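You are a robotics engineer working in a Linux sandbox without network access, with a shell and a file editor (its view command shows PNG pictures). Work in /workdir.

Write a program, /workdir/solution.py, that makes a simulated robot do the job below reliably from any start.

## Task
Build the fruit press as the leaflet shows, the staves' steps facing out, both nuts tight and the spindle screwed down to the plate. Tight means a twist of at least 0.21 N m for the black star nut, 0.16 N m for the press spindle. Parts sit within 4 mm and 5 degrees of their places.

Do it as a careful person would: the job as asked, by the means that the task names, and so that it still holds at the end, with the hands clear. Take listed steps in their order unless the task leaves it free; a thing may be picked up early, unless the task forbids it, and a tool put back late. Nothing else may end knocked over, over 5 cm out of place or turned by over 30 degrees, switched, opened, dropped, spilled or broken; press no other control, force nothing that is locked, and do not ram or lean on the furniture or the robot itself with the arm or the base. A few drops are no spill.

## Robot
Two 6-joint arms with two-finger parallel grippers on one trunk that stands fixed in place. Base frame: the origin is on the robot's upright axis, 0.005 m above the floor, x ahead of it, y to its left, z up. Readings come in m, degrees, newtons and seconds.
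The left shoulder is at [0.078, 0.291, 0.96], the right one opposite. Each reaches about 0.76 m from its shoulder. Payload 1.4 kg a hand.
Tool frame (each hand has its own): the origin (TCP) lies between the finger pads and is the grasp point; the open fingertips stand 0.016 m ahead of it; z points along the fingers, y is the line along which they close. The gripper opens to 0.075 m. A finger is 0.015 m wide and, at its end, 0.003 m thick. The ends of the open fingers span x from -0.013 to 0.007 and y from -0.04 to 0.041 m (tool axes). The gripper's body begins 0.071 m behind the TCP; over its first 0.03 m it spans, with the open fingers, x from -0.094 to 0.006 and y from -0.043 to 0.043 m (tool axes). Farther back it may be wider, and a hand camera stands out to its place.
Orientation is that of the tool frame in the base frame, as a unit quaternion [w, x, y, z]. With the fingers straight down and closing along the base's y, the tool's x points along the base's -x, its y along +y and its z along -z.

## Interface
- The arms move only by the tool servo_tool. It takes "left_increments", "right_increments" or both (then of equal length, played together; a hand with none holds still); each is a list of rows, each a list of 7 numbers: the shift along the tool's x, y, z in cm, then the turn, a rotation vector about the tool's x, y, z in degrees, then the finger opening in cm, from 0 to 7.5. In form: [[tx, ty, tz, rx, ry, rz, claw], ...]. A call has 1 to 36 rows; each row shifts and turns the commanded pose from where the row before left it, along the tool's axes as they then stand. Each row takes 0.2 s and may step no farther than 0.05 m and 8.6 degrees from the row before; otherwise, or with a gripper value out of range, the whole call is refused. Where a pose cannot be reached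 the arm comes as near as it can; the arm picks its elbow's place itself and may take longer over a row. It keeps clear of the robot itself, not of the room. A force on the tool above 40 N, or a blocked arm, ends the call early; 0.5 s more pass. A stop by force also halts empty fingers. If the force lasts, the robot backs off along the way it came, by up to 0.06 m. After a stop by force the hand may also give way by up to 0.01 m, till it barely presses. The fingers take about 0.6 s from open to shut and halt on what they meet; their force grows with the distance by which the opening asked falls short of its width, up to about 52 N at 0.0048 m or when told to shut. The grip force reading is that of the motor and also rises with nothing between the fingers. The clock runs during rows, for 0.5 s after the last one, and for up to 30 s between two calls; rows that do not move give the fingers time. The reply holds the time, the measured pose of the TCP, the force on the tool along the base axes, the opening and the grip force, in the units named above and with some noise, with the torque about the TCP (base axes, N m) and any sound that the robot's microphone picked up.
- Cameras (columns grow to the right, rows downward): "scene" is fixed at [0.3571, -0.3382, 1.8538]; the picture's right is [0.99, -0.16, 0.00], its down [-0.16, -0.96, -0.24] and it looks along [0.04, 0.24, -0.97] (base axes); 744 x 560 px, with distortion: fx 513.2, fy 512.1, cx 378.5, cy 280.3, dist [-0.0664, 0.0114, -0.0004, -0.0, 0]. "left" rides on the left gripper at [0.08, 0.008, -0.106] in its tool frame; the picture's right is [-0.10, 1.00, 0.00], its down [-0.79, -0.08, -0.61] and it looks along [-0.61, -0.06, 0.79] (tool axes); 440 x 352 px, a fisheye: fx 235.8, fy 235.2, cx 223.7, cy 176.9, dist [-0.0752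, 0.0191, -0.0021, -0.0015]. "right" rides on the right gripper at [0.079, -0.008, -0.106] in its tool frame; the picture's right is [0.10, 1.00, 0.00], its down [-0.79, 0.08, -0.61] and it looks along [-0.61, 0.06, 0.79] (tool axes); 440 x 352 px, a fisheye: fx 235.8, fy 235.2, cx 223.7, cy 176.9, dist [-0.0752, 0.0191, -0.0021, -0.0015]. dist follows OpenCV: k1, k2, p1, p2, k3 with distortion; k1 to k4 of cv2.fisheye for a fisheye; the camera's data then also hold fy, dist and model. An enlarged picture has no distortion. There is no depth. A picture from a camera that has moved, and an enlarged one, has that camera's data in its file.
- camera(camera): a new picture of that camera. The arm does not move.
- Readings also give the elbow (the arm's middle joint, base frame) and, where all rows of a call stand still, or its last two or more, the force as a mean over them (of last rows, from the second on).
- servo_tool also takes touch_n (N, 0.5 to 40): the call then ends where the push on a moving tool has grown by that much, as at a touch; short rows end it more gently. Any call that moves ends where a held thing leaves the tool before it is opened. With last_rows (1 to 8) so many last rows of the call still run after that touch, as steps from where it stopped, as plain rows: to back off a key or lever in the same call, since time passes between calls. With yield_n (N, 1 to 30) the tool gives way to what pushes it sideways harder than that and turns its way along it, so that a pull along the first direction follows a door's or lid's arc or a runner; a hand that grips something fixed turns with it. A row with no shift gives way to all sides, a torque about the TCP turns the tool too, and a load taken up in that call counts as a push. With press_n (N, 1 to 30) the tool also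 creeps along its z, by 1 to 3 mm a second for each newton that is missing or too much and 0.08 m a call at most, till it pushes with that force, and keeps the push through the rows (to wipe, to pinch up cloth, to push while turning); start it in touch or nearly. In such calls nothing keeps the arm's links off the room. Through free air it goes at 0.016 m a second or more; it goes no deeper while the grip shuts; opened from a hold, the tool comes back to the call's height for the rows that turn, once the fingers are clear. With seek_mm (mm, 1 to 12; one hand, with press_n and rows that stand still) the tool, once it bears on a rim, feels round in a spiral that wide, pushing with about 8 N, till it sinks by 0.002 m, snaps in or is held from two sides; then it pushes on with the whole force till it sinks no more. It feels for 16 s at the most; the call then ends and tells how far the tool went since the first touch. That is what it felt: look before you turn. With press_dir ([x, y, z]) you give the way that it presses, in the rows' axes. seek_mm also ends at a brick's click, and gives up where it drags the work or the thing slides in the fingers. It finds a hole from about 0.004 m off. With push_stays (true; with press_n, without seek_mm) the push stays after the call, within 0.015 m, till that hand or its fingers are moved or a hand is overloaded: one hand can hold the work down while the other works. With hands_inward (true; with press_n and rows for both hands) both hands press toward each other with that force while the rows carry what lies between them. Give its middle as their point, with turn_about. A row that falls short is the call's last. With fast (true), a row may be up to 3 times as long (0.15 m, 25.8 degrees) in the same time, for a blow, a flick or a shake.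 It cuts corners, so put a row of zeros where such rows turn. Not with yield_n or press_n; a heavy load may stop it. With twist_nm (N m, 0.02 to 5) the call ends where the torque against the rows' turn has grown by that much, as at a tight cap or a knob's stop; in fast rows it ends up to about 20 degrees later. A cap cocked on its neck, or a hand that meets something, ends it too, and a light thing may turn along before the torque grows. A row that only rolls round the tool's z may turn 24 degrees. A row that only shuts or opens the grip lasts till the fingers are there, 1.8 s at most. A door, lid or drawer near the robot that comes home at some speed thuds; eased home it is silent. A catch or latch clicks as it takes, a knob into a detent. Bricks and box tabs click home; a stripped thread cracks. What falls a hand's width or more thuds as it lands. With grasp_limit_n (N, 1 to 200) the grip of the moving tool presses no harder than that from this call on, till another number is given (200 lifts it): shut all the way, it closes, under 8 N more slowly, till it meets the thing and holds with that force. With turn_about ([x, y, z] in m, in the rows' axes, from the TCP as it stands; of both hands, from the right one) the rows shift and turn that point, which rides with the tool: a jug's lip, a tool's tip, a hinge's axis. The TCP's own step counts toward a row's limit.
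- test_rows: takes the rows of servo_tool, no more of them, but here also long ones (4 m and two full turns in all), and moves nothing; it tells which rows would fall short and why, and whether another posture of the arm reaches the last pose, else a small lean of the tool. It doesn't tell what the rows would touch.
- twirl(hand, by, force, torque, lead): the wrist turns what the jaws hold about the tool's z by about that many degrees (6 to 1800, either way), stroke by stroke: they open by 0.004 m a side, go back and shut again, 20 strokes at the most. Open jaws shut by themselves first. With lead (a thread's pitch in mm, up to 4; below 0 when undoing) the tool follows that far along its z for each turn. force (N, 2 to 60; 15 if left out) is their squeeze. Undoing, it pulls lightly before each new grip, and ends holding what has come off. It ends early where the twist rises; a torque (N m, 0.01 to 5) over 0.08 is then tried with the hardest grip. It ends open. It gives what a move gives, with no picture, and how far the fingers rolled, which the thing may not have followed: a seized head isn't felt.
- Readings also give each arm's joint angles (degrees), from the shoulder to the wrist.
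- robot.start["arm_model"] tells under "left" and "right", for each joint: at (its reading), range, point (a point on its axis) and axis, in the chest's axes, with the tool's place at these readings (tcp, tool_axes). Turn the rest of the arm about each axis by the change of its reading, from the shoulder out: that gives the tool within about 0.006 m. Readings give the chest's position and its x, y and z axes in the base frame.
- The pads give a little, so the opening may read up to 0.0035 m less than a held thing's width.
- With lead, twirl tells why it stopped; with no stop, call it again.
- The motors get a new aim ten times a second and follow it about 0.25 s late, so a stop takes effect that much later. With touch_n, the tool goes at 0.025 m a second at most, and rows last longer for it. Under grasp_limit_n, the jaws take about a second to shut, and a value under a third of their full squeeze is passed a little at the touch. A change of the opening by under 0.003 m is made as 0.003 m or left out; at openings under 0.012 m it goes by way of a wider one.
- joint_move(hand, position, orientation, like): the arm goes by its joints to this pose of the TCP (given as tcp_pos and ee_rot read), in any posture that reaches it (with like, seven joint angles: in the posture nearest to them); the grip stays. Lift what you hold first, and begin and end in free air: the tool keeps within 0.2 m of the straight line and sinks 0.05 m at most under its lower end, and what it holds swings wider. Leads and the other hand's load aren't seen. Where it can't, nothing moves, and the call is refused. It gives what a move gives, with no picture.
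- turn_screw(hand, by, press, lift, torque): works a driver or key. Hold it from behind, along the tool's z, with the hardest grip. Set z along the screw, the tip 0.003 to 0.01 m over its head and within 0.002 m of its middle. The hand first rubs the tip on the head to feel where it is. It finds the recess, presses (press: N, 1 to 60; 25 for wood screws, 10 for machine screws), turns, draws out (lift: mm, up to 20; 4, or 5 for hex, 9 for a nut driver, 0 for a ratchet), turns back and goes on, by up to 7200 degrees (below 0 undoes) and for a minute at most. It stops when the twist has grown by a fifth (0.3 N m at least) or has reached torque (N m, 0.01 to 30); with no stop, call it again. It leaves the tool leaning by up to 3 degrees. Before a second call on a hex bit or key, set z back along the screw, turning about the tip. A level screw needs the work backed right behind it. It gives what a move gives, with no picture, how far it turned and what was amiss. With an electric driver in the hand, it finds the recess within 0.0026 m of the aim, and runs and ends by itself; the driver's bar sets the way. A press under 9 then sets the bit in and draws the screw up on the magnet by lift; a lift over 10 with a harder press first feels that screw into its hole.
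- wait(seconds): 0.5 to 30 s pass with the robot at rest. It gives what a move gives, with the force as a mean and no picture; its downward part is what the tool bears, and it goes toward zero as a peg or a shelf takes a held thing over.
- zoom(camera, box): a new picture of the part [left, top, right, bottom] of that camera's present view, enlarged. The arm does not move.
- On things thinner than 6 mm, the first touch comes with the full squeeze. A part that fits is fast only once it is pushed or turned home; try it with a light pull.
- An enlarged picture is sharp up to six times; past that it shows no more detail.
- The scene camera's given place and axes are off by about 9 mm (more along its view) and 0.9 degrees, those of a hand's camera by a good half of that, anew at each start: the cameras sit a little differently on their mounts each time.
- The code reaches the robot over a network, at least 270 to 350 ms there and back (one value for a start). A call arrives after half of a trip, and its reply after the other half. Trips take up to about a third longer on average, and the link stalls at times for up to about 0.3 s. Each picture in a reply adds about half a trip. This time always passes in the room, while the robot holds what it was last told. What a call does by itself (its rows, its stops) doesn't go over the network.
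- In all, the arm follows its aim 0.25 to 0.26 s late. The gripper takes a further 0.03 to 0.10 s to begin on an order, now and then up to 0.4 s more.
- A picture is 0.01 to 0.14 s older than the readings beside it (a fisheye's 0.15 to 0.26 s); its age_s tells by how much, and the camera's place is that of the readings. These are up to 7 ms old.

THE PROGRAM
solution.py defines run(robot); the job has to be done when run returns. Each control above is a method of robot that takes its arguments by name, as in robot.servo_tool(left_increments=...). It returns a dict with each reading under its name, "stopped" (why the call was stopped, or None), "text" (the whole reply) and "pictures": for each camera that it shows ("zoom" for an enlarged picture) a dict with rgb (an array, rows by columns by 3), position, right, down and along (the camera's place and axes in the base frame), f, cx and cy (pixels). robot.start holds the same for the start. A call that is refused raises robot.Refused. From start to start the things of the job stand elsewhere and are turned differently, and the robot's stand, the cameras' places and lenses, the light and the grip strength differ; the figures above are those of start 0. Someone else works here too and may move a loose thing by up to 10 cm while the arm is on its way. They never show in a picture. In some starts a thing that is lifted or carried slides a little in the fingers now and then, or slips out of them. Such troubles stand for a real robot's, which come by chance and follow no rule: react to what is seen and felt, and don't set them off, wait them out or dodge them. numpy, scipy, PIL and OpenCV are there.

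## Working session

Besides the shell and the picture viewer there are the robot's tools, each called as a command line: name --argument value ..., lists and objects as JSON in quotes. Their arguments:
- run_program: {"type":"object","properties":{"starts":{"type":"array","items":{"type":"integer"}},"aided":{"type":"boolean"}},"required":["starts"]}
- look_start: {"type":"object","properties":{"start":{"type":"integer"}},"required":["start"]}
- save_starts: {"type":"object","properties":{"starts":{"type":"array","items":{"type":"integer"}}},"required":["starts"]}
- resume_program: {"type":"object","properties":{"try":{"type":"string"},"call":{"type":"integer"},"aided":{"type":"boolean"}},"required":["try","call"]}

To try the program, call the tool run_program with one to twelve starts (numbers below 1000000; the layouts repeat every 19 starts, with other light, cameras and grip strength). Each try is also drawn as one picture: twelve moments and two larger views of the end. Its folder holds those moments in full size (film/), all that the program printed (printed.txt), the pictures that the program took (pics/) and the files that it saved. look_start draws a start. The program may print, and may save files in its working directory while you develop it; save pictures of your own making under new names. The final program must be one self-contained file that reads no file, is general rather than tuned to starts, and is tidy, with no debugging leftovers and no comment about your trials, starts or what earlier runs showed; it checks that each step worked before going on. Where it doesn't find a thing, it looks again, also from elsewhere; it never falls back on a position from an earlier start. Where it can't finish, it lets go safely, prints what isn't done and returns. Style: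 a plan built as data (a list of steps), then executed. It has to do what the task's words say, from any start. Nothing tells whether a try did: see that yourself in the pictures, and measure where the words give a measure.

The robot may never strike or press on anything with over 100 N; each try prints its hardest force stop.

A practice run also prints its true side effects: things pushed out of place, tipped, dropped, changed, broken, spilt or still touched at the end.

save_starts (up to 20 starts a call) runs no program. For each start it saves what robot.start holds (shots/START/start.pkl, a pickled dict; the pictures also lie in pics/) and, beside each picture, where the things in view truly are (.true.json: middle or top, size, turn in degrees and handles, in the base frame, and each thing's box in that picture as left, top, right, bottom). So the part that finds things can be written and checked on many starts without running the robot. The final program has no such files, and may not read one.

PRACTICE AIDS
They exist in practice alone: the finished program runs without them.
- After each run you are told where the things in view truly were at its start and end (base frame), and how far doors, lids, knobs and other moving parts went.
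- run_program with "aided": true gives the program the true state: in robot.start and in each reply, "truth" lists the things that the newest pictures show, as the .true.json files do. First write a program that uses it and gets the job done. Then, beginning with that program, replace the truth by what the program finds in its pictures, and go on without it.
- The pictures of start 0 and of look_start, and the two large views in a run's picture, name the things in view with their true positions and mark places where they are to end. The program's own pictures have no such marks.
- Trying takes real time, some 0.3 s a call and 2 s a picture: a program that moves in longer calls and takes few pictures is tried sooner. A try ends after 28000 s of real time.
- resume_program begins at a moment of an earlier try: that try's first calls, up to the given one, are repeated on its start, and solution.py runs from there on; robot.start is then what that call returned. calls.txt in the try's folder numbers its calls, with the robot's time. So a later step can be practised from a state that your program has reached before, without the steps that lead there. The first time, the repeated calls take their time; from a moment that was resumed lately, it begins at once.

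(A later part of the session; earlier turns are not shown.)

```bash
cd /workdir && ls && wc -l src/*.py && cat dev/runner.py && cat dev/harness.py && cat dev/cfg.json && grep -n "DEV" src/*.py | wc -l
```

```text
dev
lg
mont.py
mt.py
old
ov.py
pics
runs
shots
solution.py
src
start0
tab.py
tab2.py
tr
v
   201 src/a_geom.py
   172 src/b_models.py
   430 src/c_vision.py
    83 src/d_kin.py
   273 src/e_arm.py
   354 src/f_plan.py
   104 src/g_find.py
   375 src/h_world.py
   308 src/i_skills.py
   115 src/j_screw.py
   101 src/k_reach.py
    99 src/z_main.py
  2615 total
import sys;sys.path.append('/workdir/dev')
import harness as H, traceback, os, re, json, collections
def run(robot):
    P,r=H.begin(robot); P.print=H.LOG
    cfg=json.load(open('/workdir/dev/cfg.json')); n=H.which(robot); H.LOG('start',n,os.getcwd())
    if n not in cfg['full'] and cfg['short']: P.PLAN=[s for s in P.PLAN if not s.torque]
    count=collections.Counter(); lift=P.Arm.lift
    def lift2(a,*h):
        lift(a,*h)
        if a.held and sys._getframe(1).f_code.co_name=='pick_up':
            k=a.held.kind.name; count[k]+=1
            if f'{k}{count[k]} ' in cfg['drop'].get(str(n),''):
                H.LOG('INJECTED DROP',k); lift(a,.03); a.grip(a.width+.012); a.robot.wait(seconds=.5); a.grip(0); raise P.Stopped('injected')
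    P.Arm.lift=lift2
    try: P.run(r)
    except Exception: H.LOG(traceback.format_exc()); print(traceback.format_exc()[-400:])
"""development runner: builds module `press` from src, logs, saves checkpoints"""
import sys,os,types,glob,pickle,time,traceback,shutil
for k in ('OMP_NUM_THREADS','OPENBLAS_NUM_THREADS'): os.environ[k]='1'
import numpy as np, cv2
cv2.setNumThreads(1)
np.set_printoptions(precision=2,suppress=True,linewidth=220)
S={'calls':0,'time':0,'out':None,'fits':0,'truth':None,'robot':None,'pics':True,'t0':time.time()}
def LOG(*a):
    print(f"[{S['calls']} {S['time']:.0f}]",*[round(float(x),3) if isinstance(x,float) else x for x in a],file=S['out'],flush=True)
def overlay(view,found=None,size=420,bodies=None):
    sc=size/max(view.size)
    im=cv2.resize(view.rgb[:,:,::-1],None,fx=sc,fy=sc,interpolation=cv2.INTER_CUBIC)
    if bodies is not None:
        R=P.Rendering(view,[b for b in dict.fromkeys([*bodies,*view.blockers]) if view.shows(b)]); found=[(P.Edges(R,b,4,500),0,0) for b in bodies if b in R.placed]
    for e,*_ in found:
        if e.view is not view or not len(e.points): continue
        l,g,b=e.match(1.5); uv=(view.pixels(l)+.5)*sc-.5
        for p,w in zip(np.clip(uv,-9,9999),b): cv2.circle(im,(int(p[0]*16),int(p[1]*16)),10,(255,255,0) if w>.5 else (255,0,255),-1,cv2.LINE_AA,4)
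    return im
def sheet(ims,cols,name):
    H=max(i.shape[0] for i in ims);W=max(i.shape[1] for i in ims);n=-(-len(ims)//cols)
    o=np.zeros((H*n,W*min(cols,len(ims)),3),np.uint8)
    for k,i in enumerate(ims): o[k//cols*H:k//cols*H+i.shape[0],k%cols*W:k%cols*W+i.shape[1]]=i
    cv2.imwrite(name,o)
def DEBUG_FIT(views,found):
    S['last']=views,found
    if S['pics'] and S['out'] and views and not hasattr(views[0],'old') and sys._getframe(2).f_code.co_name!='try_pose':
        S['fits']+=1; sheet([overlay(v,found) for v in views],4,f"o/{S['calls']:04d}_{S['fits']%1000:03d}.jpg")
def build(src='/workdir/src'):
    global P
    P=types.ModuleType('press'); sys.modules['press']=P
    P.__dict__.update(LOG=LOG,DEBUG_FIT=DEBUG_FIT,CHECKPOINT=checkpoint,COMPARE=compare,TRACE=lambda:[f"{f.name}:{f.lineno}" for f in traceback.extract_tb(sys.exc_info()[2])])
    for f in sorted(glob.glob(src+'/[a-z]_*.py')): exec(compile(open(f).read(),f,'exec'),P.__dict__)
    P.View.__getstate__=lambda v:{**v.__dict__,'colour':None}
    def back(v,d): v.__dict__.update(d); v.colour=P.log_colours(v.rgb,v.gain)
    P.View.__setstate__=back
    init=P.View.__init__
    def init2(v,picture,camera,gain): init(v,picture,camera,gain); v.gain=gain
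    P.View.__init__=init2
    return P
def shared():
    d={'robot':S['robot'],'grip':P.GRIPPER_MESH}
    for k,v in P.__dict__.items():
        if isinstance(v,P.Kind): d[k]=v; d[k+'.mesh']=v.mesh
    for i,m in enumerate(P.FINGER_MESHES+P.LINK_MESHES[:4]): d[f'm{i}']=m
    return d
def dump(obj,name):
    ids={id(v):k for k,v in shared().items() if v is not None}
    class W(pickle.Pickler):
        def persistent_id(s,o): return ids.get(id(o))
    with open(name,'wb') as f: W(f).dump(obj)
def load(name):
    d=shared()
    class R(pickle.Unpickler):
        def persistent_load(s,k): return d[k]
    out=R(open(name,'rb')).load(); w=out[0]
    w.steps={s.kind:s for s in P.PLAN if s.places is not None}; w.__dict__.setdefault('last_seen',[]); w.__dict__.setdefault('surveyed',True)
    return out
def checkpoint(world,tag,extra=None):
    if S['out']: dump((world,extra,S['calls']),f"ck/{S['calls']:04d}_{S['time']:.1f}_{tag}.pkl"); LOG('CHECKPOINT',tag,'real',round(time.time()-S['t0']),'cpu',round(time.process_time()),'MB',__import__('resource').getrusage(0).ru_maxrss>>10)
NAMES={'base':'press base','cup':'cup','stave':'stave','black hoop':'black hoop','steel hoop':'steel hoop','plate':'plate','crossbar':'crossbar','nut':'nut','spindle':'spindle'}
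def compare(world,things,truth=None,log=LOG):
    """belief against the truth, both taken relative to the base"""
    truth=truth or S['truth']
    if not truth: return
    b=[t for t in truth if 'press base' in t['name']]
    if b: S['base']=b[0]
    b=S['base']; W=world.base.T; yaw=P.bearing(W[:3,0])
    M=P.yawed(yaw,[*b['centre'][:2],b['foot_top_z'][0]])@P.pose([0,.0298,0])@P.inv(W); out=[]
    for th in things:
        c=[t for t in truth if NAMES.get(th.kind.name,'?') in t['name']]
        if not c: continue
        p=P.apply(M,th.centre()); t=min(c,key=lambda t:P.norm(p-t['centre']))
        e=(p-t['centre'])*1e3,P.wrap(P.bearing(th.T[:3,0])/P.DEG-t['yaw'],360/th.kind.turns)
        log('  truth',th.kind.name,e[0].round(1),'yaw',round(e[1],1),'tilt',round(np.degrees(np.arccos(min(th.T[2,2],1))),1),t['tilt'],'true z',round(1e3*(t['foot_top_z'][0]-b['foot_top_z'][0]))); out.append((th,t,*e))
    return out
class Spy:
    def __init__(s,robot): s._r=robot; s.start=robot.start; s.Refused=robot.Refused; S['truth']=robot.start.get('truth'); S['time']=robot.start.get('time_s',0)
    def __getattr__(s,name):
        def call(**k):
            try: r=getattr(s._r,name)(**k)
            except s.Refused as e: LOG('REFUSED',name,e); raise
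            S['calls']+=1; S['time']=r.get('time_s',S['time']); S['truth']=r.pop('truth',S['truth']); S['reply']=r
            if S['out']: print(S['calls'],name,{a:(np.round(b,3).tolist() if 'increments' in a else b) for a,b in k.items()},repr(r['text']),file=S['raw'])
            if 'left_width' in r:
                extra=[l for l in r['text'].split('\n') if not l.startswith(('left_','right_','chest','time_s','left joints allow','right joints allow'))]
                if extra or r['stopped']: LOG('  !!',name,r['stopped'],extra)
            return r
        return call
def begin(robot,src='/workdir/src'):
    for d in ('o','ck'): os.makedirs(d,exist_ok=True)
    shutil.copytree(src,'src',dirs_exist_ok=True)
    S['out']=open('log.txt','w'); S['raw']=open('raw.txt','w',buffering=1); S['robot']=Spy(robot); return build(os.path.abspath('src')),S['robot']
def resume(name):
    world,extra,S['calls']=load(name); return world,extra
def which(robot):
    """layout number, by the base's true place"""
    import json
    b=[t for t in robot.start.get('truth',[]) if 'press base' in t['name']]
    if not b: return -1
    def d(n): return min([np.linalg.norm(np.subtract(t['centre'],b[0]['centre'])[:2])+abs(t['yaw']-b[0]['yaw'])/300 for t in json.load(open(f'/workdir/shots/{n}/pics/000_scene.true.json'))['things'] if 'press base' in t['name']],default=9)
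    return min(range(76),key=d)%19
{"short":true,"full":[],"drop":{"2":"cup1 stave2 ","4":"stave3 plate1 nut1 ","10":"stave4 crossbar1 spindle1 ","11":"stave5 nut2 "}}
31
```

```bash
cd /workdir && grep -n "# DEV" src/*.py | cut -c1-170; grep -n "LOG\|CHECKPOINT\|COMPARE\|DEBUG_FIT\|TRACE" src/*.py | grep -v "# DEV" | cut -c1-170
```

```text
src/c_vision.py:109:        self.rgb = picture["rgb"]  # DEV
src/c_vision.py:351:    DEBUG_FIT(views, found)  # DEV
src/c_vision.py:363:        LOG("   fit", len(views), *[(round(f.quality, 2).item(), int(f.count)) for f in result.values()])  # DEV
src/e_arm.py:215:        LOG("    nudge", change / DEG, (self.q - start) / DEG)  # DEV
src/e_arm.py:233:            LOG("   settle", self.miss(T, point) / np.repeat([MM, DEG], 3), norm(miss))  # DEV
src/f_plan.py:240:                LOG("  plan", kind.name, round(total, 2), rows, carry.arm.hand, grasp, "lean", round(LEANS[grasp % len(LEANS)] / DEG), len(checked))  # 
src/f_plan.py:294:        LOG("  base shift", shift / MM, total, len(crowd))  # DEV
src/f_plan.py:352:                LOG("  drag", arm.hand, rake is not None, total[k], cost, shift / MM, heading[k], lean[k], roll[k], slack[k], aside[k], q[0, k] / DEG)  
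src/h_world.py:135:        LOG("  watch", staying, options[:1], norm(other.eye.frame.T[:3, 3] - target), unit(other.eye.frame.T[:3, 3] - target) @ own)  # DEV
src/h_world.py:193:        LOG("  ways round", [round(support(option[0])) for option in options])  # DEV
src/h_world.py:251:        LOG("   cand", kind.name, T[:3, 3], round(T[2, 2], 1), colour, *result)  # DEV
src/h_world.py:299:            LOG("  searched", target, len(places), [kind.name for kind in self.steps if self.missing(kind)])  # DEV
src/h_world.py:300:            CHECKPOINT(self, "search", views)  # DEV
src/h_world.py:318:            LOG("  checked", thing.kind.name, thing in self.things, thing.parent is self.base, thing.place and thing.off() / np.repeat([MM, DEG], 3))  
src/h_world.py:332:                LOG("  suspect", thing.kind.name, *result, (seen.centre() - thing.centre()) / MM)  # DEV
src/h_world.py:352:            LOG("  cal", arm.hand, arm.q / DEG, reach / MM, quality, arm.offsets() / DEG)  # DEV
src/h_world.py:372:        CHECKPOINT(self, "survey", views)  # DEV
src/i_skills.py:54:    COMPARE(world, [thing])  # DEV
src/i_skills.py:65:    LOG("  gripped", kind.name, number, kind.widths[number] / MM, arm.width / MM, misfit[number])  # DEV
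src/i_skills.py:80:    COMPARE(world, [thing])  # DEV
src/i_skills.py:81:    LOG("  in hand", twist(thing.local @ thing.kind.grasps[number]) / np.repeat([MM, DEG], 3))  # DEV
src/i_skills.py:199:        LOG("  seen", self.off() / np.repeat([MM, DEG], 3), world.belief.doubt(thing, bodies[1]) / MM)  # DEV
src/i_skills.py:200:        COMPARE(world, [thing])  # DEV
src/i_skills.py:226:                LOG("  dipped", self.off() / np.repeat([MM, DEG], 3))  # DEV
src/i_skills.py:234:            LOG("  pushed", caught, self.off() / np.repeat([MM, DEG], 3))  # DEV
src/j_screw.py:26:    LOG("  swing", cost, swing[0].hand, np.degrees(np.arccos(-swing[1][2, 2])), swing[2] / DEG, swing[3] / DEG)  # DEV
src/j_screw.py:58:        LOG("  started", costs, arm.q / DEG, thing.off() / np.repeat([MM, DEG], 3))  # DEV
src/j_screw.py:101:            LOG("  stroke", count, angle / DEG, height / MM, reckoned / MM, arm.torque, arm.width / MM)  # DEV
src/k_reach.py:28:        LOG("  pull", force, rest / MM, arm.width / MM, arm.miss(goal, (0, 0, 0)) / np.repeat([MM, DEG], 3))  # DEV
src/z_main.py:80:            CHECKPOINT(world, f"step{len(PLAN) - len(undone(world))}")  # DEV
src/z_main.py:91:            LOG("TROUBLE", what, trouble, TRACE())  # DEV
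```

```bash
cd /workdir && cat src/a_geom.py src/b_models.py src/z_main.py
```

```text
import contextlib
import itertools
import operator
from collections import Counter, namedtuple

import cv2
import numpy as np
from scipy import ndimage
from scipy.sparse.csgraph import dijkstra
from scipy.spatial.distance import cdist
from scipy.spatial.transform import Rotation

MM = 1e-3
DEG = np.pi / 180
X, Y, Z = np.eye(3)
HANDS = ("left", "right")
inv = np.linalg.inv
norm = np.linalg.norm
first = operator.itemgetter(0)


# ---------------------------------------------------------------- poses and meshes

def rot(vector):
    return cv2.Rodrigues(np.array(vector, float))[0]


def rotvec(matrix):
    return Rotation.from_matrix(matrix).as_rotvec()


def pose(place=(0, 0, 0), turn=None):
    T = np.eye(4)
    T[:3, 3] = place
    if turn is not None:
        T[:3, :3] = turn if np.ndim(turn) == 2 else rot(turn)
    return T


def apply(T, points):
    return np.asarray(points) @ np.swapaxes(T[..., :3, :3], -1, -2) + (
        T[..., None, :3, 3] if np.ndim(points) > 1 else T[..., :3, 3])


def shifted(T, by):
    T = T.copy()
    T[..., :3, 3] += by
    return T


def turn_about(point, vector):
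    R = rot(vector)
    return pose(point - R @ point, R)


def twist(T):
    return np.r_[T[:3, 3], rotvec(T[:3, :3])]


def unit(v):
    return v / (norm(v, axis=-1, keepdims=True) + 1e-12)


def wrap(angle, period=2 * np.pi):
    return (angle + period / 2) % period - period / 2


def bearing(v):
    return np.arctan2(v[..., 1], v[..., 0])


def adjoint(T):
    A = np.zeros((6, 6))
    A[:3, :3] = A[3:, 3:] = T[:3, :3]
    x, y, z = T[:3, 3]
    A[:3, 3:] = np.array([[0, -z, y], [z, 0, -x], [-y, x, 0]]) @ T[:3, :3]
    return A


def axis_turn(axis, angle):
    R = np.zeros(np.shape(angle) + (3, 3))
    i, j = (axis + 1) % 3, (axis + 2) % 3
    R[..., axis, axis] = 1
    R[..., i, i] = R[..., j, j] = np.cos(angle)
    R[..., j, i] = np.sin(angle)
    R[..., i, j] = -R[..., j, i]
    return R


def poses(place, R):
    T = np.zeros(np.broadcast_shapes(np.shape(place)[:-1], R.shape[:-2]) + (4, 4))
    T[..., :3, :3], T[..., :3, 3], T[..., 3, 3] = R, place, 1
    return T


def yawed(angle, place=(0, 0, 0)):
    return poses(place, axis_turn(2, angle))


def tool_axes(heading, lean, roll=0.0):
    """Fingers down, swung up by `lean` toward `heading`, then rolled about themselves."""
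    return axis_turn(2, heading) @ axis_turn(1, np.pi - np.asarray(lean)) @ axis_turn(2, roll)


def grid(*values):
    return np.stack(np.meshgrid(*values, indexing="ij"), -1).reshape(-1, len(values))


UNKNOWN, TABLE, WOOD, RED, BLACK, STEEL, WHITE, BRASS, GREY, GLOSS = range(10)


def loft(rings, material, closed=False):
    """A solid through equal-sized rings of points (mm): (vertices, triangles, material)."""
    rings = np.array(rings, float) * MM
    k, n = rings.shape[:2]
    index = np.arange(k * n).reshape(k, n)
    a, b = (index, np.roll(index, -1, 0)) if closed else (index[:-1], index[1:])
    c, d = np.roll(b, -1, 1), np.roll(a, -1, 1)
    faces = [np.stack([a, b, c], -1).reshape(-1, 3), np.stack([a, c, d], -1).reshape(-1, 3)]
    points = rings.reshape(-1, 3)
    if not closed:
        points = np.vstack([points, rings[0].mean(0), rings[-1].mean(0)])
        faces.append(np.c_[index[0], np.roll(index[0], -1), np.full(n, k * n)])
        faces.append(np.c_[np.roll(index[-1], -1), index[-1], np.full(n, k * n + 1)])
    faces = np.vstack(faces)
    return points, faces if np.linalg.det(points[faces]).sum() > 0 else faces[:, ::-1], material


def column(profile, material, n=32, at=(0, 0), phase=0.0):
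    """A turned solid from (radius, height) pairs."""
    a = (np.arange(n) + phase) * 2 * np.pi / n
    return loft([np.c_[at[0] + r * np.cos(a), at[1] + r * np.sin(a), np.full(n, z)] for r, z in profile], material)


def ring(section, material, n=48, arc=None):
    """A closed section of (radius, height) pairs swept round the upright axis."""
    angles = np.linspace(*(arc or (0, 360)), n, endpoint=arc is not None) * DEG
    r, z = np.array(section, float).T
    return loft([np.c_[r * np.cos(a), r * np.sin(a), z] for a in angles], material, arc is None)


def tube(r0, r1, z0, z1, material, n=48, arc=None):
    return ring([(r0, z0), (r1, z0), (r1, z1), (r0, z1)], material, n, arc)


def box(x0, x1, y0, y1, z0, z1, material):
    return loft([[(x0, y0, z), (x1, y0, z), (x1, y1, z), (x0, y1, z)] for z in (z0, z1)], material)


class Mesh:
    """Triangles with the edges that can show in a picture."""

    def __init__(self, solids):
        starts = np.cumsum([0] + [len(s[0]) for s in solids])
        self.points = np.vstack([s[0] for s in solids])
        self.faces = np.vstack([s[1] + k for s, k in zip(solids, starts)])
        self.material = np.concatenate([np.full(len(s[1]), s[2]) for s in solids])
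        a, b, c = self.points[self.faces].transpose(1, 0, 2)
        self.normals = unit(np.cross(b - a, c - a) / MM ** 2)
        pairs = np.sort(np.stack([self.faces, np.roll(self.faces, -1, 1)], -1).reshape(-1, 2), 1)
        order = np.lexsort(pairs.T)
        sides = (order // 3).reshape(-1, 2)
        bend = (self.normals[sides[:, 0]] * self.normals[sides[:, 1]]).sum(1)
        keep = bend < np.cos(1 * DEG)
        self.edges, self.sides, self.crease = pairs[order[::2]][keep], sides[keep], bend[keep] < np.cos(28 * DEG)
        self.centre = (self.points.min(0) + self.points.max(0)) / 2
        self.radius = norm(self.points - self.centre, axis=1).max()

    def scatter(self, count):
        """Random points on the faces, with the face that each lies on."""
        rng = np.random.default_rng(0)
        a, b, c = corners = self.points[self.faces].transpose(1, 0, 2)
        area = norm(np.cross(b - a, c - a), axis=1)
        face = rng.choice(len(area), count, p=area / area.sum())
        return np.einsum("nk,knj->nj", rng.dirichlet([1] * 3, count), corners[:, face]), face


def spread_out(points, count):
    """The indices of some of the points that lie far apart."""
    chosen, distance = [], norm(points - points.mean(0), axis=1) + 1e3
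    for _ in range(min(count, len(points))):
        chosen.append(distance.argmax())
        distance = np.minimum(distance, norm(points - points[chosen[-1]], axis=1))
    return chosen


def slab(x0, x1, y0, y1, z0, z1, tilt=0):
    """The distance function of a box (mm), which may be tilted about the x axis."""
    low, high, R = np.array([x0, y0, z0]) * MM, np.array([x1, y1, z1]) * MM, rot(tilt * DEG * X)
    return lambda p: beyond(np.abs(p @ R - (low + high) / 2) - (high - low) / 2)


def drum(r0, r1, z0, z1, x=0, y=0):
    """The distance function of an upright tube (mm), solid where r0 is 0."""
    low, high = np.array([r0 or -r1, z0]) * MM, np.array([r1, z1]) * MM
    return lambda p: beyond(np.abs(np.stack([np.hypot(p[..., 0] - x * MM, p[..., 1] - y * MM), p[..., 2]], -1)
                                   - (low + high) / 2) - (high - low) / 2)


def beyond(excess):
    return norm(np.maximum(excess, 0), axis=-1) + np.minimum(excess.max(-1), 0)


# ---------------------------------------------------------------- the things (sizes in mm)

# Sections of a finger in the tool's frame: z, x from, x to, inner face, outer face.
FINGER = np.array([(16, -5.2, 5.0, 0, 2.0), (13.5, -9.3, 7.3, 0, 2.2), (2, -18.4, 6.9, 0, 4.3), (-12, -31.1, 6.9, 0.7, 6.7),
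                   (-24, -41.7, 7.2, 1.3, 11.3), (-36, -52.8, 7.2, 2.0, 16.3), (-48, -72.3, 6.8, 2.9, 21.9),
                   (-60, -89.5, 5.1, 3.5, 24.6)])
PAD = np.array([(x, 0, z) for z in range(-8, 17) for x in range(-20, 8)
                if np.interp(-z, -FINGER[:, 0], FINGER[:, 1]) <= x <= np.interp(-z, -FINGER[:, 0], FINGER[:, 2])]) * MM
LEANS = np.arange(-24, 85, 6) * DEG
UPRIGHT, CENTRE = pose(), [(0, 0)]
ROUND, FLATS = range(0, 360, 15), np.arange(22.5, 360, 45)
MAKESHIFT = 2.5  # the cost from which a grasp serves to move a part about, but not to fit it
PASSING = 3.2  # the cost from which a grasp turns into another one as the fingers shut


def tipped(degrees, x, z, spin=0.0):
    """A resting pose, tipped over about the y axis."""
    return pose(np.array([x, 0, z]) * MM, degrees * DEG * Y) @ yawed(spin * DEG)


def grips(places, headings, low, depth, width, cost=0.0, rest=UPRIGHT, short=0):
    """Grasps from above of a part in one of its resting poses, the fingertips `low` over its foot."""
    found = []
    for place, heading, lean in itertools.product(places, headings, LEANS):
        R = tool_axes(0, lean)
        pad = PAD @ R.T
        patch = pad[pad[:, 2] < pad[:, 2].min() + depth * MM]
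        tool = pose([-patch[:, 0].mean() - short * MM, 0, low * MM - pad[:, 2].min()], R)
        found.append((inv(rest) @ yawed(heading * DEG, np.r_[place, 0] * MM) @ tool, width * MM, cost))
    return found


def turning_grips(headings, leans, height, width):
    """Grasps at unusual leans, by which a part that has tipped over can be turned back."""
    return [(poses(height * MM * Z, tool_axes(heading * DEG, lean * DEG)) @ pose(-13 * MM * Z), width * MM, MAKESHIFT)
            for heading in headings for lean in leans]


class Kind:
    """A sort of thing: how it looks, the room it takes, how it can lie and how it can be held.

    Half a turn about one of the axes `flips` leaves it looking much the same.
    """

    def __init__(self, name, solids, bulk, turns=1, mass=0.0, grasps=(), rests=(UPRIGHT,), squeeze=200, flips=()):
        self.name, self.mesh, self.bulk, self.turns = name, Mesh(solids), bulk, turns
        self.mass, self.rests, self.squeeze = mass, rests, squeeze
        self.flips = [turn_about(self.mesh.centre, np.pi * axis) for axis in flips]
        points, faces = self.mesh.scatter(3000)
        self.skin = points[spread_out(points, int(np.clip(self.mesh.radius * 1100, 30, 120)))]
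        normals, materials = self.mesh.normals[faces], self.mesh.material[faces]
        exposed = self.distance(points + np.array([9, 16, 28, 45])[:, None, None] * MM * (normals + Z / 2)).min(0) > -MM
        vague = np.isin(materials, (UNKNOWN, STEEL) if RED in materials else UNKNOWN)
        shown = np.flatnonzero(exposed & (normals[:, 2] > -0.4) & ~vague)[:len(self.skin) + 20]
        self.samples = (points - 1.5 * MM * normals)[shown], normals[shown], materials[shown]
        self.grasps, self.widths, self.costs = (np.array([g[k] for g in grasps]) for k in range(3))

    def distance(self, points):
        return np.min([piece(points) for piece in self.bulk], 0)

    def yaws(self, rest, step):
        """A resting pose, turned about the upright in all ways that look different."""
        return yawed(np.arange(0, 359 * DEG / (self.turns if abs(rest[2, 2]) > 0.999 else 1), step)) @ rest


def base_solids():
    solids = [box(-125, 125, -149.8, 90.2, 0, 12.2, WOOD), column([(28, 12.2), (26.5, 54)], RED, 24),
              column([(81.8, 54), (81.8, 60)], RED, 48), tube(77.6, 81.85, 54, 70.8, RED, arc=(-83.6, 263.6)),
              ring([(65.3, 60), (70.8, 60), (70.8, 75.9), (66.3, 75.9), (65.3, 74.4)], RED),
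              column([(55.8, 60), (55.8, 74.2)], RED, 8, phase=0.5),
              column([(55.8, 74.2), (55.8, 75.2), (54.7, 76.2)], STEEL, 8, phase=0.5),
              box(-11.8, 11.8, -98.3, -77.6, 54, 60, RED), box(-29.5, 29.5, -86.3, -80.3, 12.2, 20, BLACK)]
    for s in (-1, 1):
        solids += [column([(7, 12.2), (7, 178)], STEEL, 20, (102 * s, 0)),
                   column([(3.9, 178), (3.9, 203.5), (2.7, 205)], STEEL, 16, (102 * s, 0)),
                   box(9.1 * s, 11.8 * s, -98.3, -77.6, 54, 70.8, RED),
                   box(29.5 * s, 35.6 * s, -126.3, -80.3, 12.2, 20, BLACK)]
    for k in range(8):
        A, B = axis_turn(2, np.array([k, k + 1]) * np.pi / 4)
        solids.append(loft([[A @ (51.1, w, z), A @ (64, w, z), B @ (64, -w, z), B @ (51.1, -w, z)]
                            for w, z in ((18.4, 60), (18.4, 74.4), (19.4, 75.9))], RED))
    return solids


def stave_section(z, half, inner, outer):
    x = np.linspace(half, -half, 7)
    return np.c_[np.r_[-half, half, x], np.r_[inner, inner, np.sqrt((58.5 + outer) ** 2 - x * x) - 58.5], np.full(9, z)]


def stave_kind():
    sections = [(0, 18, -6.5, 6.5), (72.8, 18, -6.5, 6.5), (73, 18, -6.5, 2), (91.8, 18, -6.5, 2), (95, 16.5, -5, 0.5)]
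    flat = [pose(np.array([0, 47.5 * s, 6.5]) * MM, 90 * DEG * s * X) for s in (1, -1)]
    on_edge = [tipped(90 * s, -47.5 * s, 18) for s in (1, -1)]
    grasps = grips([(0, -2.25)], (0, 180), 77, 15, 8.5) + grips([(0, -3.4)], (90, -90), 78, 14, 36, 0.2, short=4)
    for skew, width, cost in ((20, 21, MAKESHIFT), (35, 28, 4), (47, 32, 4), (58, 35, 5), (78, 36.5, 0.9)):
        grasps += grips([(0, -3)], (skew, -skew, 180 + skew, 180 - skew), 77, 15, width, cost)
    grasps += grips([(0, -2.25)], [turn + skew for turn in (0, 180) for skew in range(-30, 31, 10)], 77, 15, 18, 4, short=14)
    for s, lying, edgewise in zip((1, -1), flat, on_edge):
        grasps += grips([(0, -16 * s)], (90, -90), 2.5, 9, 36, 1.5, lying)
        grasps += grips([(0, -36 * s), (0, 10 * s), (0, 34 * s)], (90, -90), 2.5, 9, 36, MAKESHIFT, lying)
        for skew in (-40, -20, 20, 40):
            grasps += grips([(0, -20 * s), (0, 20 * s)], (skew + 90, skew - 90), 2.5, 9, 36 + abs(skew) / 1.7, 3 + abs(skew) / 20, lying)
        grasps += grips([(37 * s, -2.25)], (0, 180), 8, 20, 8.5, 1.5, edgewise)
    return Kind("stave", [loft([stave_section(*s) for s in sections], WOOD)],
                [slab(-18, 18, -6.5, 5.5, 0, 73), slab(-18, 18, -6.5, 1.2, 73, 94)], 1, 0.03, grasps,
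                [UPRIGHT, *flat, *on_edge], flips=(X, Y, Z))


def hoop_kind(name, inner, outer, lug, material):
    grasps = []
    for s in (-1, 1):
        grasps += grips([(s * (outer + 14), 0)], [90 + 90 * s], 3, 13, 2 * lug)
    for angle in (a for a in range(0, 360, 15) if 25 < a % 180 < 155):
        place = (inner + outer) / 2 * axis_turn(2, angle * DEG)[:2, 0]
        grasps += grips([place], (angle + 90, angle - 90), 3, 13, outer - inner, 0.5)
    lugs = [box(s * (outer - 0.3), s * (outer + 21.4), -lug, lug, 0, 16, material) for s in (-1, 1)]
    bulk = [drum(inner, outer, 0, 16), slab(outer, outer + 21.5, -lug, lug, 0, 16),
            slab(-outer - 21.5, -outer, -lug, lug, 0, 16)]
    return Kind(name, [tube(inner, outer, 0, 16, material, 64), *lugs], bulk, 2, 0.08, grasps)


def spindle_kind():
    lying, level = tipped(75.2, -45, 4.2, 22.5), tipped(90, -66, 19.1, 22.5)
    grasps = grips(CENTRE, FLATS, 56, 16, 41) + grips([(18.8, 0)], (0, 180), 11, 18, 41, 0.3, lying)
    grasps += turning_grips(FLATS, (-140, -125, 125, 140), 14, 11.2)
    for skew in (-1, 0, 1):
        cost, width = MAKESHIFT + abs(skew), 12 + 9 * abs(skew)
        grasps += grips(CENTRE, 15 * skew + np.array([90, -90]), 27, 11, width, cost, level, short=3)
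        grasps += grips([(-27, 0)], 23 * skew + np.array([0, 180]), 3.5, 12, width, cost, lying)
    return Kind("spindle", [column([(3.9, 0), (5.6, 5), (5.6, 60)], STEEL, 20), column([(20.7, 60), (20.7, 72)], BLACK, 8)],
                [drum(0, 6, 0, 60), drum(0, 20.5, 60, 72)], 8, 0.06, grasps, [lying, tipped(180, 0, 72)])


BASE = Kind("base", base_solids(),
            [slab(-125, 125, -150, 90, 0, 12), drum(0, 82, 54, 71), drum(0, 71, 54, 76), drum(0, 28, 12, 54),
             slab(-12, 12, -99, -77, 54, 71), slab(-36, -29.5, -126, -80, 12, 20), slab(29.5, 36, -126, -80, 12, 20),
             *[drum(0, r, 12, top, x) for x in (-102, 102) for r, top in ((7, 178), (4, 206))]],
            grasps=grips([(0, -90)], (90, -90), 58, 12, 23.6))
CUP = Kind("cup", [tube(25.5, 28, 0, 34, WHITE), column([(25.5, 0), (25.5, 2)], WHITE, 48)], [drum(0, 28, 0, 34)],
           24, 0.03, grips(CENTRE, ROUND, 14, 20, 56) + turning_grips(ROUND, [-42], 17, 56),
           [UPRIGHT, tipped(90, -17, 28)], 15, [Y])
STAVE = stave_kind()
BLACK_HOOP = hoop_kind("black hoop", 66.5, 69.5, 4.6, BLACK)
STEEL_HOOP = hoop_kind("steel hoop", 62.3, 64.9, 4.3, STEEL)
PLATE = Kind("plate", [column([(47.5, 0), (49.5, 2), (49.5, 14)], WOOD, 48), column([(13, 14), (13, 96)], WOOD)],
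             [drum(0, 49.5, 0, 14), drum(0, 13, 14, 96)], 24, 0.1,
             grips(CENTRE, ROUND, 78, 18, 26) + grips(CENTRE, ROUND, 84, 12, 26, MAKESHIFT), [UPRIGHT, tipped(66, -40, 39.5)])
BAR = Kind("crossbar", [box(-117.8, 117.8, -15, 15, 0, 16, RED), tube(7.6, 13, 16, 22, BRASS, 24),
                        *[column([(4.3, 15), (4.3, 16.1)], UNKNOWN, 20, (x, 0)) for x in (-102, 102)]],
           [slab(-118, 118, -15, 15, 0, 15), drum(0, 13, 15, 22)], 2, 0.25,
           [grasp for x in (0, -40, 40, -60, 60, -80, 80, -105, 105) for grasp in grips([(x, 0)], (0, 180), 3, 13, 30, (x / 60) ** 2)]
           + grips(CENTRE, [a for a in ROUND if 40 < a % 180 < 140], 17, 5, 26, 2.4))
NUT = Kind("nut", [column([(9, 0), (9, 4.5)], BLACK, 24), column([(15, 4.5), (15, 16)], BLACK, 8),
                   column([(4.35, 15), (4.35, 16.1)], GREY, 16)], [drum(0, 15, 0, 16)],
           8, 0.015, grips(CENTRE, FLATS, 5, 11, 27.7) + turning_grips(FLATS, [-45], 11, 27.7),
           [UPRIGHT, tipped(90, -8, 13.9, 22.5)], flips=[Y])
SPINDLE = spindle_kind()
HOLDER = Kind("spindle holder", [box(-29.5, 29.5, -29.5, 29.5, 0, 35, GREY), column([(6.5, 34), (6.5, 35.1)], BLACK, 16)],
              [slab(-30, 30, -30, 30, 0, 35)], 4)
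RACK_SLOTS = grid(np.array([-1.5, -0.5, 0.5, 1.5]) * 51.3, [-23.5, 23.5])
RACK = Kind("rack", [box(-106.5, 106.5, -45, 45, 0, 25, GREY),
                     *[box(x - 18.6, x + 18.6, y - 7.3, y + 7.3, 24, 25.1, BLACK) for x, y in RACK_SLOTS]],
            [slab(-107, 107, -47, 47, 0, 26)], 2)
SEATS = {(STAVE, RACK): [pose(np.r_[slot, 8] * MM) for slot in RACK_SLOTS], (SPINDLE, HOLDER): [pose(8 * MM * Z)]}
LEAFLET = Kind("leaflet", [loft([[(x, 0, 2), (x, 150, 260), (x, 153, 258), (x, 3, 0)] for x in (-208, 208)], WHITE)],
               [slab(-220, 220, -10, 15, 0, 310, -30), slab(-220, 220, 70, 190, 0, 130)])
BENCH = Kind("table", [box(-360, 360, -650, 650, -30, 0, TABLE)], [slab(-365, 900, -1500, 1500, -300, 0)], 2)
TRUNK = Kind("trunk", [box(-70, 170, -425, 425, 835, 893, UNKNOWN), column([(30, 893), (30, 1650)], UNKNOWN, 8, (-30, 0))],
             [slab(-70, 175, -430, 430, 825, 900), drum(0, 45, 0, 1700, -30), drum(0, 100, 0, 850),
              drum(0, 55, 890, 1010, 60, -300), drum(0, 55, 890, 1010, 60, 300)])


# ---------------------------------------------------------------- the job

Step = namedtuple("Step", "what skill kind count places gates degrees thread pitch torque", defaults=(None, 1, None, (), 1.5, 0, 0, 0))


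def turned(count, *place, phase=0):
    """Poses at a place on the press (mm), evenly turned."""
    return yawed((phase + np.arange(count) * 360 / count) * DEG, np.array(place) * MM)


POCKETS = turned(8, 0, 0, 0) @ pose(np.array([0, 58.5, 60]) * MM)
POST_ENDS = np.vstack([turned(24, x, 0, 194) for x in (-102, 102)])
PLAN = [
    Step("the cup under the spout", slide_in, CUP, 1, turned(24, 0, -115, 14.2)),
    *[Step(f"stave {k} in its pocket, step outward", insert_stave, STAVE, k, POCKETS, [(16, 0.7)]) for k in range(1, 9)],
    Step("the black hoop round the staves' feet", insert, BLACK_HOOP, 1, turned(2, 0, 0, 76, phase=90), [(79, 2), (57, 0.9)]),
    Step("the steel hoop on the staves' steps", insert, STEEL_HOOP, 1, turned(2, 0, 0, 133, phase=90), [(22, 1.3)]),
    Step("the plate in the basket", insert, PLATE, 1, turned(24, 0, 0, 76), [(79, 1.3)]),
    Step("the crossbar on the posts", insert, BAR, 1, turned(2, 0, 0, 178), [(27, 0.7)], (1, 1, 0.4)),
    Step("the first nut on its thread", start_thread, NUT, 1, POST_ENDS, [(11, 0.7)], thread=7.6, pitch=1.25),
    Step("the first nut tight", tighten, NUT, 1, pitch=1.25, torque=0.21),
    Step("the second nut on its thread", start_thread, NUT, 2, POST_ENDS, [(11, 0.7)], thread=7.6, pitch=1.25),
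    Step("the second nut tight", tighten, NUT, 2, pitch=1.25, torque=0.21),
    Step("the spindle in its thread", start_thread, SPINDLE, 1, turned(24, 0, 0, 173), [(27, 0.9)], thread=16.8, pitch=4),
    Step("the spindle tight on the plate", tighten, SPINDLE, 1, pitch=4, torque=0.16),
]


def undone(world):
    return [step for step in PLAN if sum(thing.tight or not step.torque for thing in world.fitted(step.kind)) < step.count]


def free_hands(world):
    """Put down what the hands still hold, or leave it where it is half in its place, and get the fingers clear."""
    for arm in world.arms:
        if thing := arm.held:
            arm.grip(0, thing.kind.squeeze)
            if not grasps_that_fit(arm, thing.kind).any() and arm.width < 0.0025:
                world.forget(thing)
                thing.put(thing.T, world.level)
                arm.held = None
            elif thing.place and thing.sits_well(thread=world.steps[thing.kind].thread):
                let_go(world, arm, thing.T, world.base)
            else:
                with contextlib.suppress(Trouble):
                    inspect(world, arm, [arm.eye, world.eye], [thing], 0.008)
                put_down(world, arm, shun=world.last_seen or None)
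        if clearance(arm, arm.q, world.things) < 0.012:
            arm.grip(max(arm.opening, arm.width + 0.006 * (arm.width > arm.opening + 0.002)))
            arm.travel([displaced(arm, arm.q, height * Z) for height in (0.015, 0.04)])


def audit(world):
    """Look closely at all that is fitted."""
    for kind in world.steps:
        for thing in world.fitted(kind) if kind is NUT else ():
            world.check([thing])
        if kind not in (NUT, STAVE):
            world.check(world.fitted(kind))
    world.park()
    world.review()
    world.park()


def run(robot):
    world, setbacks, shaken = World(robot, PLAN), Counter(), False
    while True:
        what = "".join(step.what for step in undone(world)[:1]) or "the last check"
        try:
            if not world.surveyed:
                world.survey()
            if shaken:
                free_hands(world)
                for thing in world.things:
                    world.classify(thing)
                world.park()
            world.review()
            CHECKPOINT(world, f"step{len(PLAN) - len(undone(world))}")  # DEV
            shaken = False
            if steps := undone(world):
                steps[0].skill(world, steps[0])
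                continue
            audit(world)
            if not undone(world):
                return print("The press is built.")
            raise Trouble("not everything sits well")
        except (Trouble, robot.Refused) as trouble:
            print(f"Setback with {what}: {trouble}")
            LOG("TROUBLE", what, trouble, TRACE())  # DEV
            shaken = True
            setbacks[what] += 3 if isinstance(trouble, Hopeless) else 1
            if setbacks[what] > 8:
                break
    for tidy_up in (free_hands, World.park):
        with contextlib.suppress(Trouble, robot.Refused):
            tidy_up(world)
    print("Not done:", "; ".join(step.what for step in undone(world)) or what)
```

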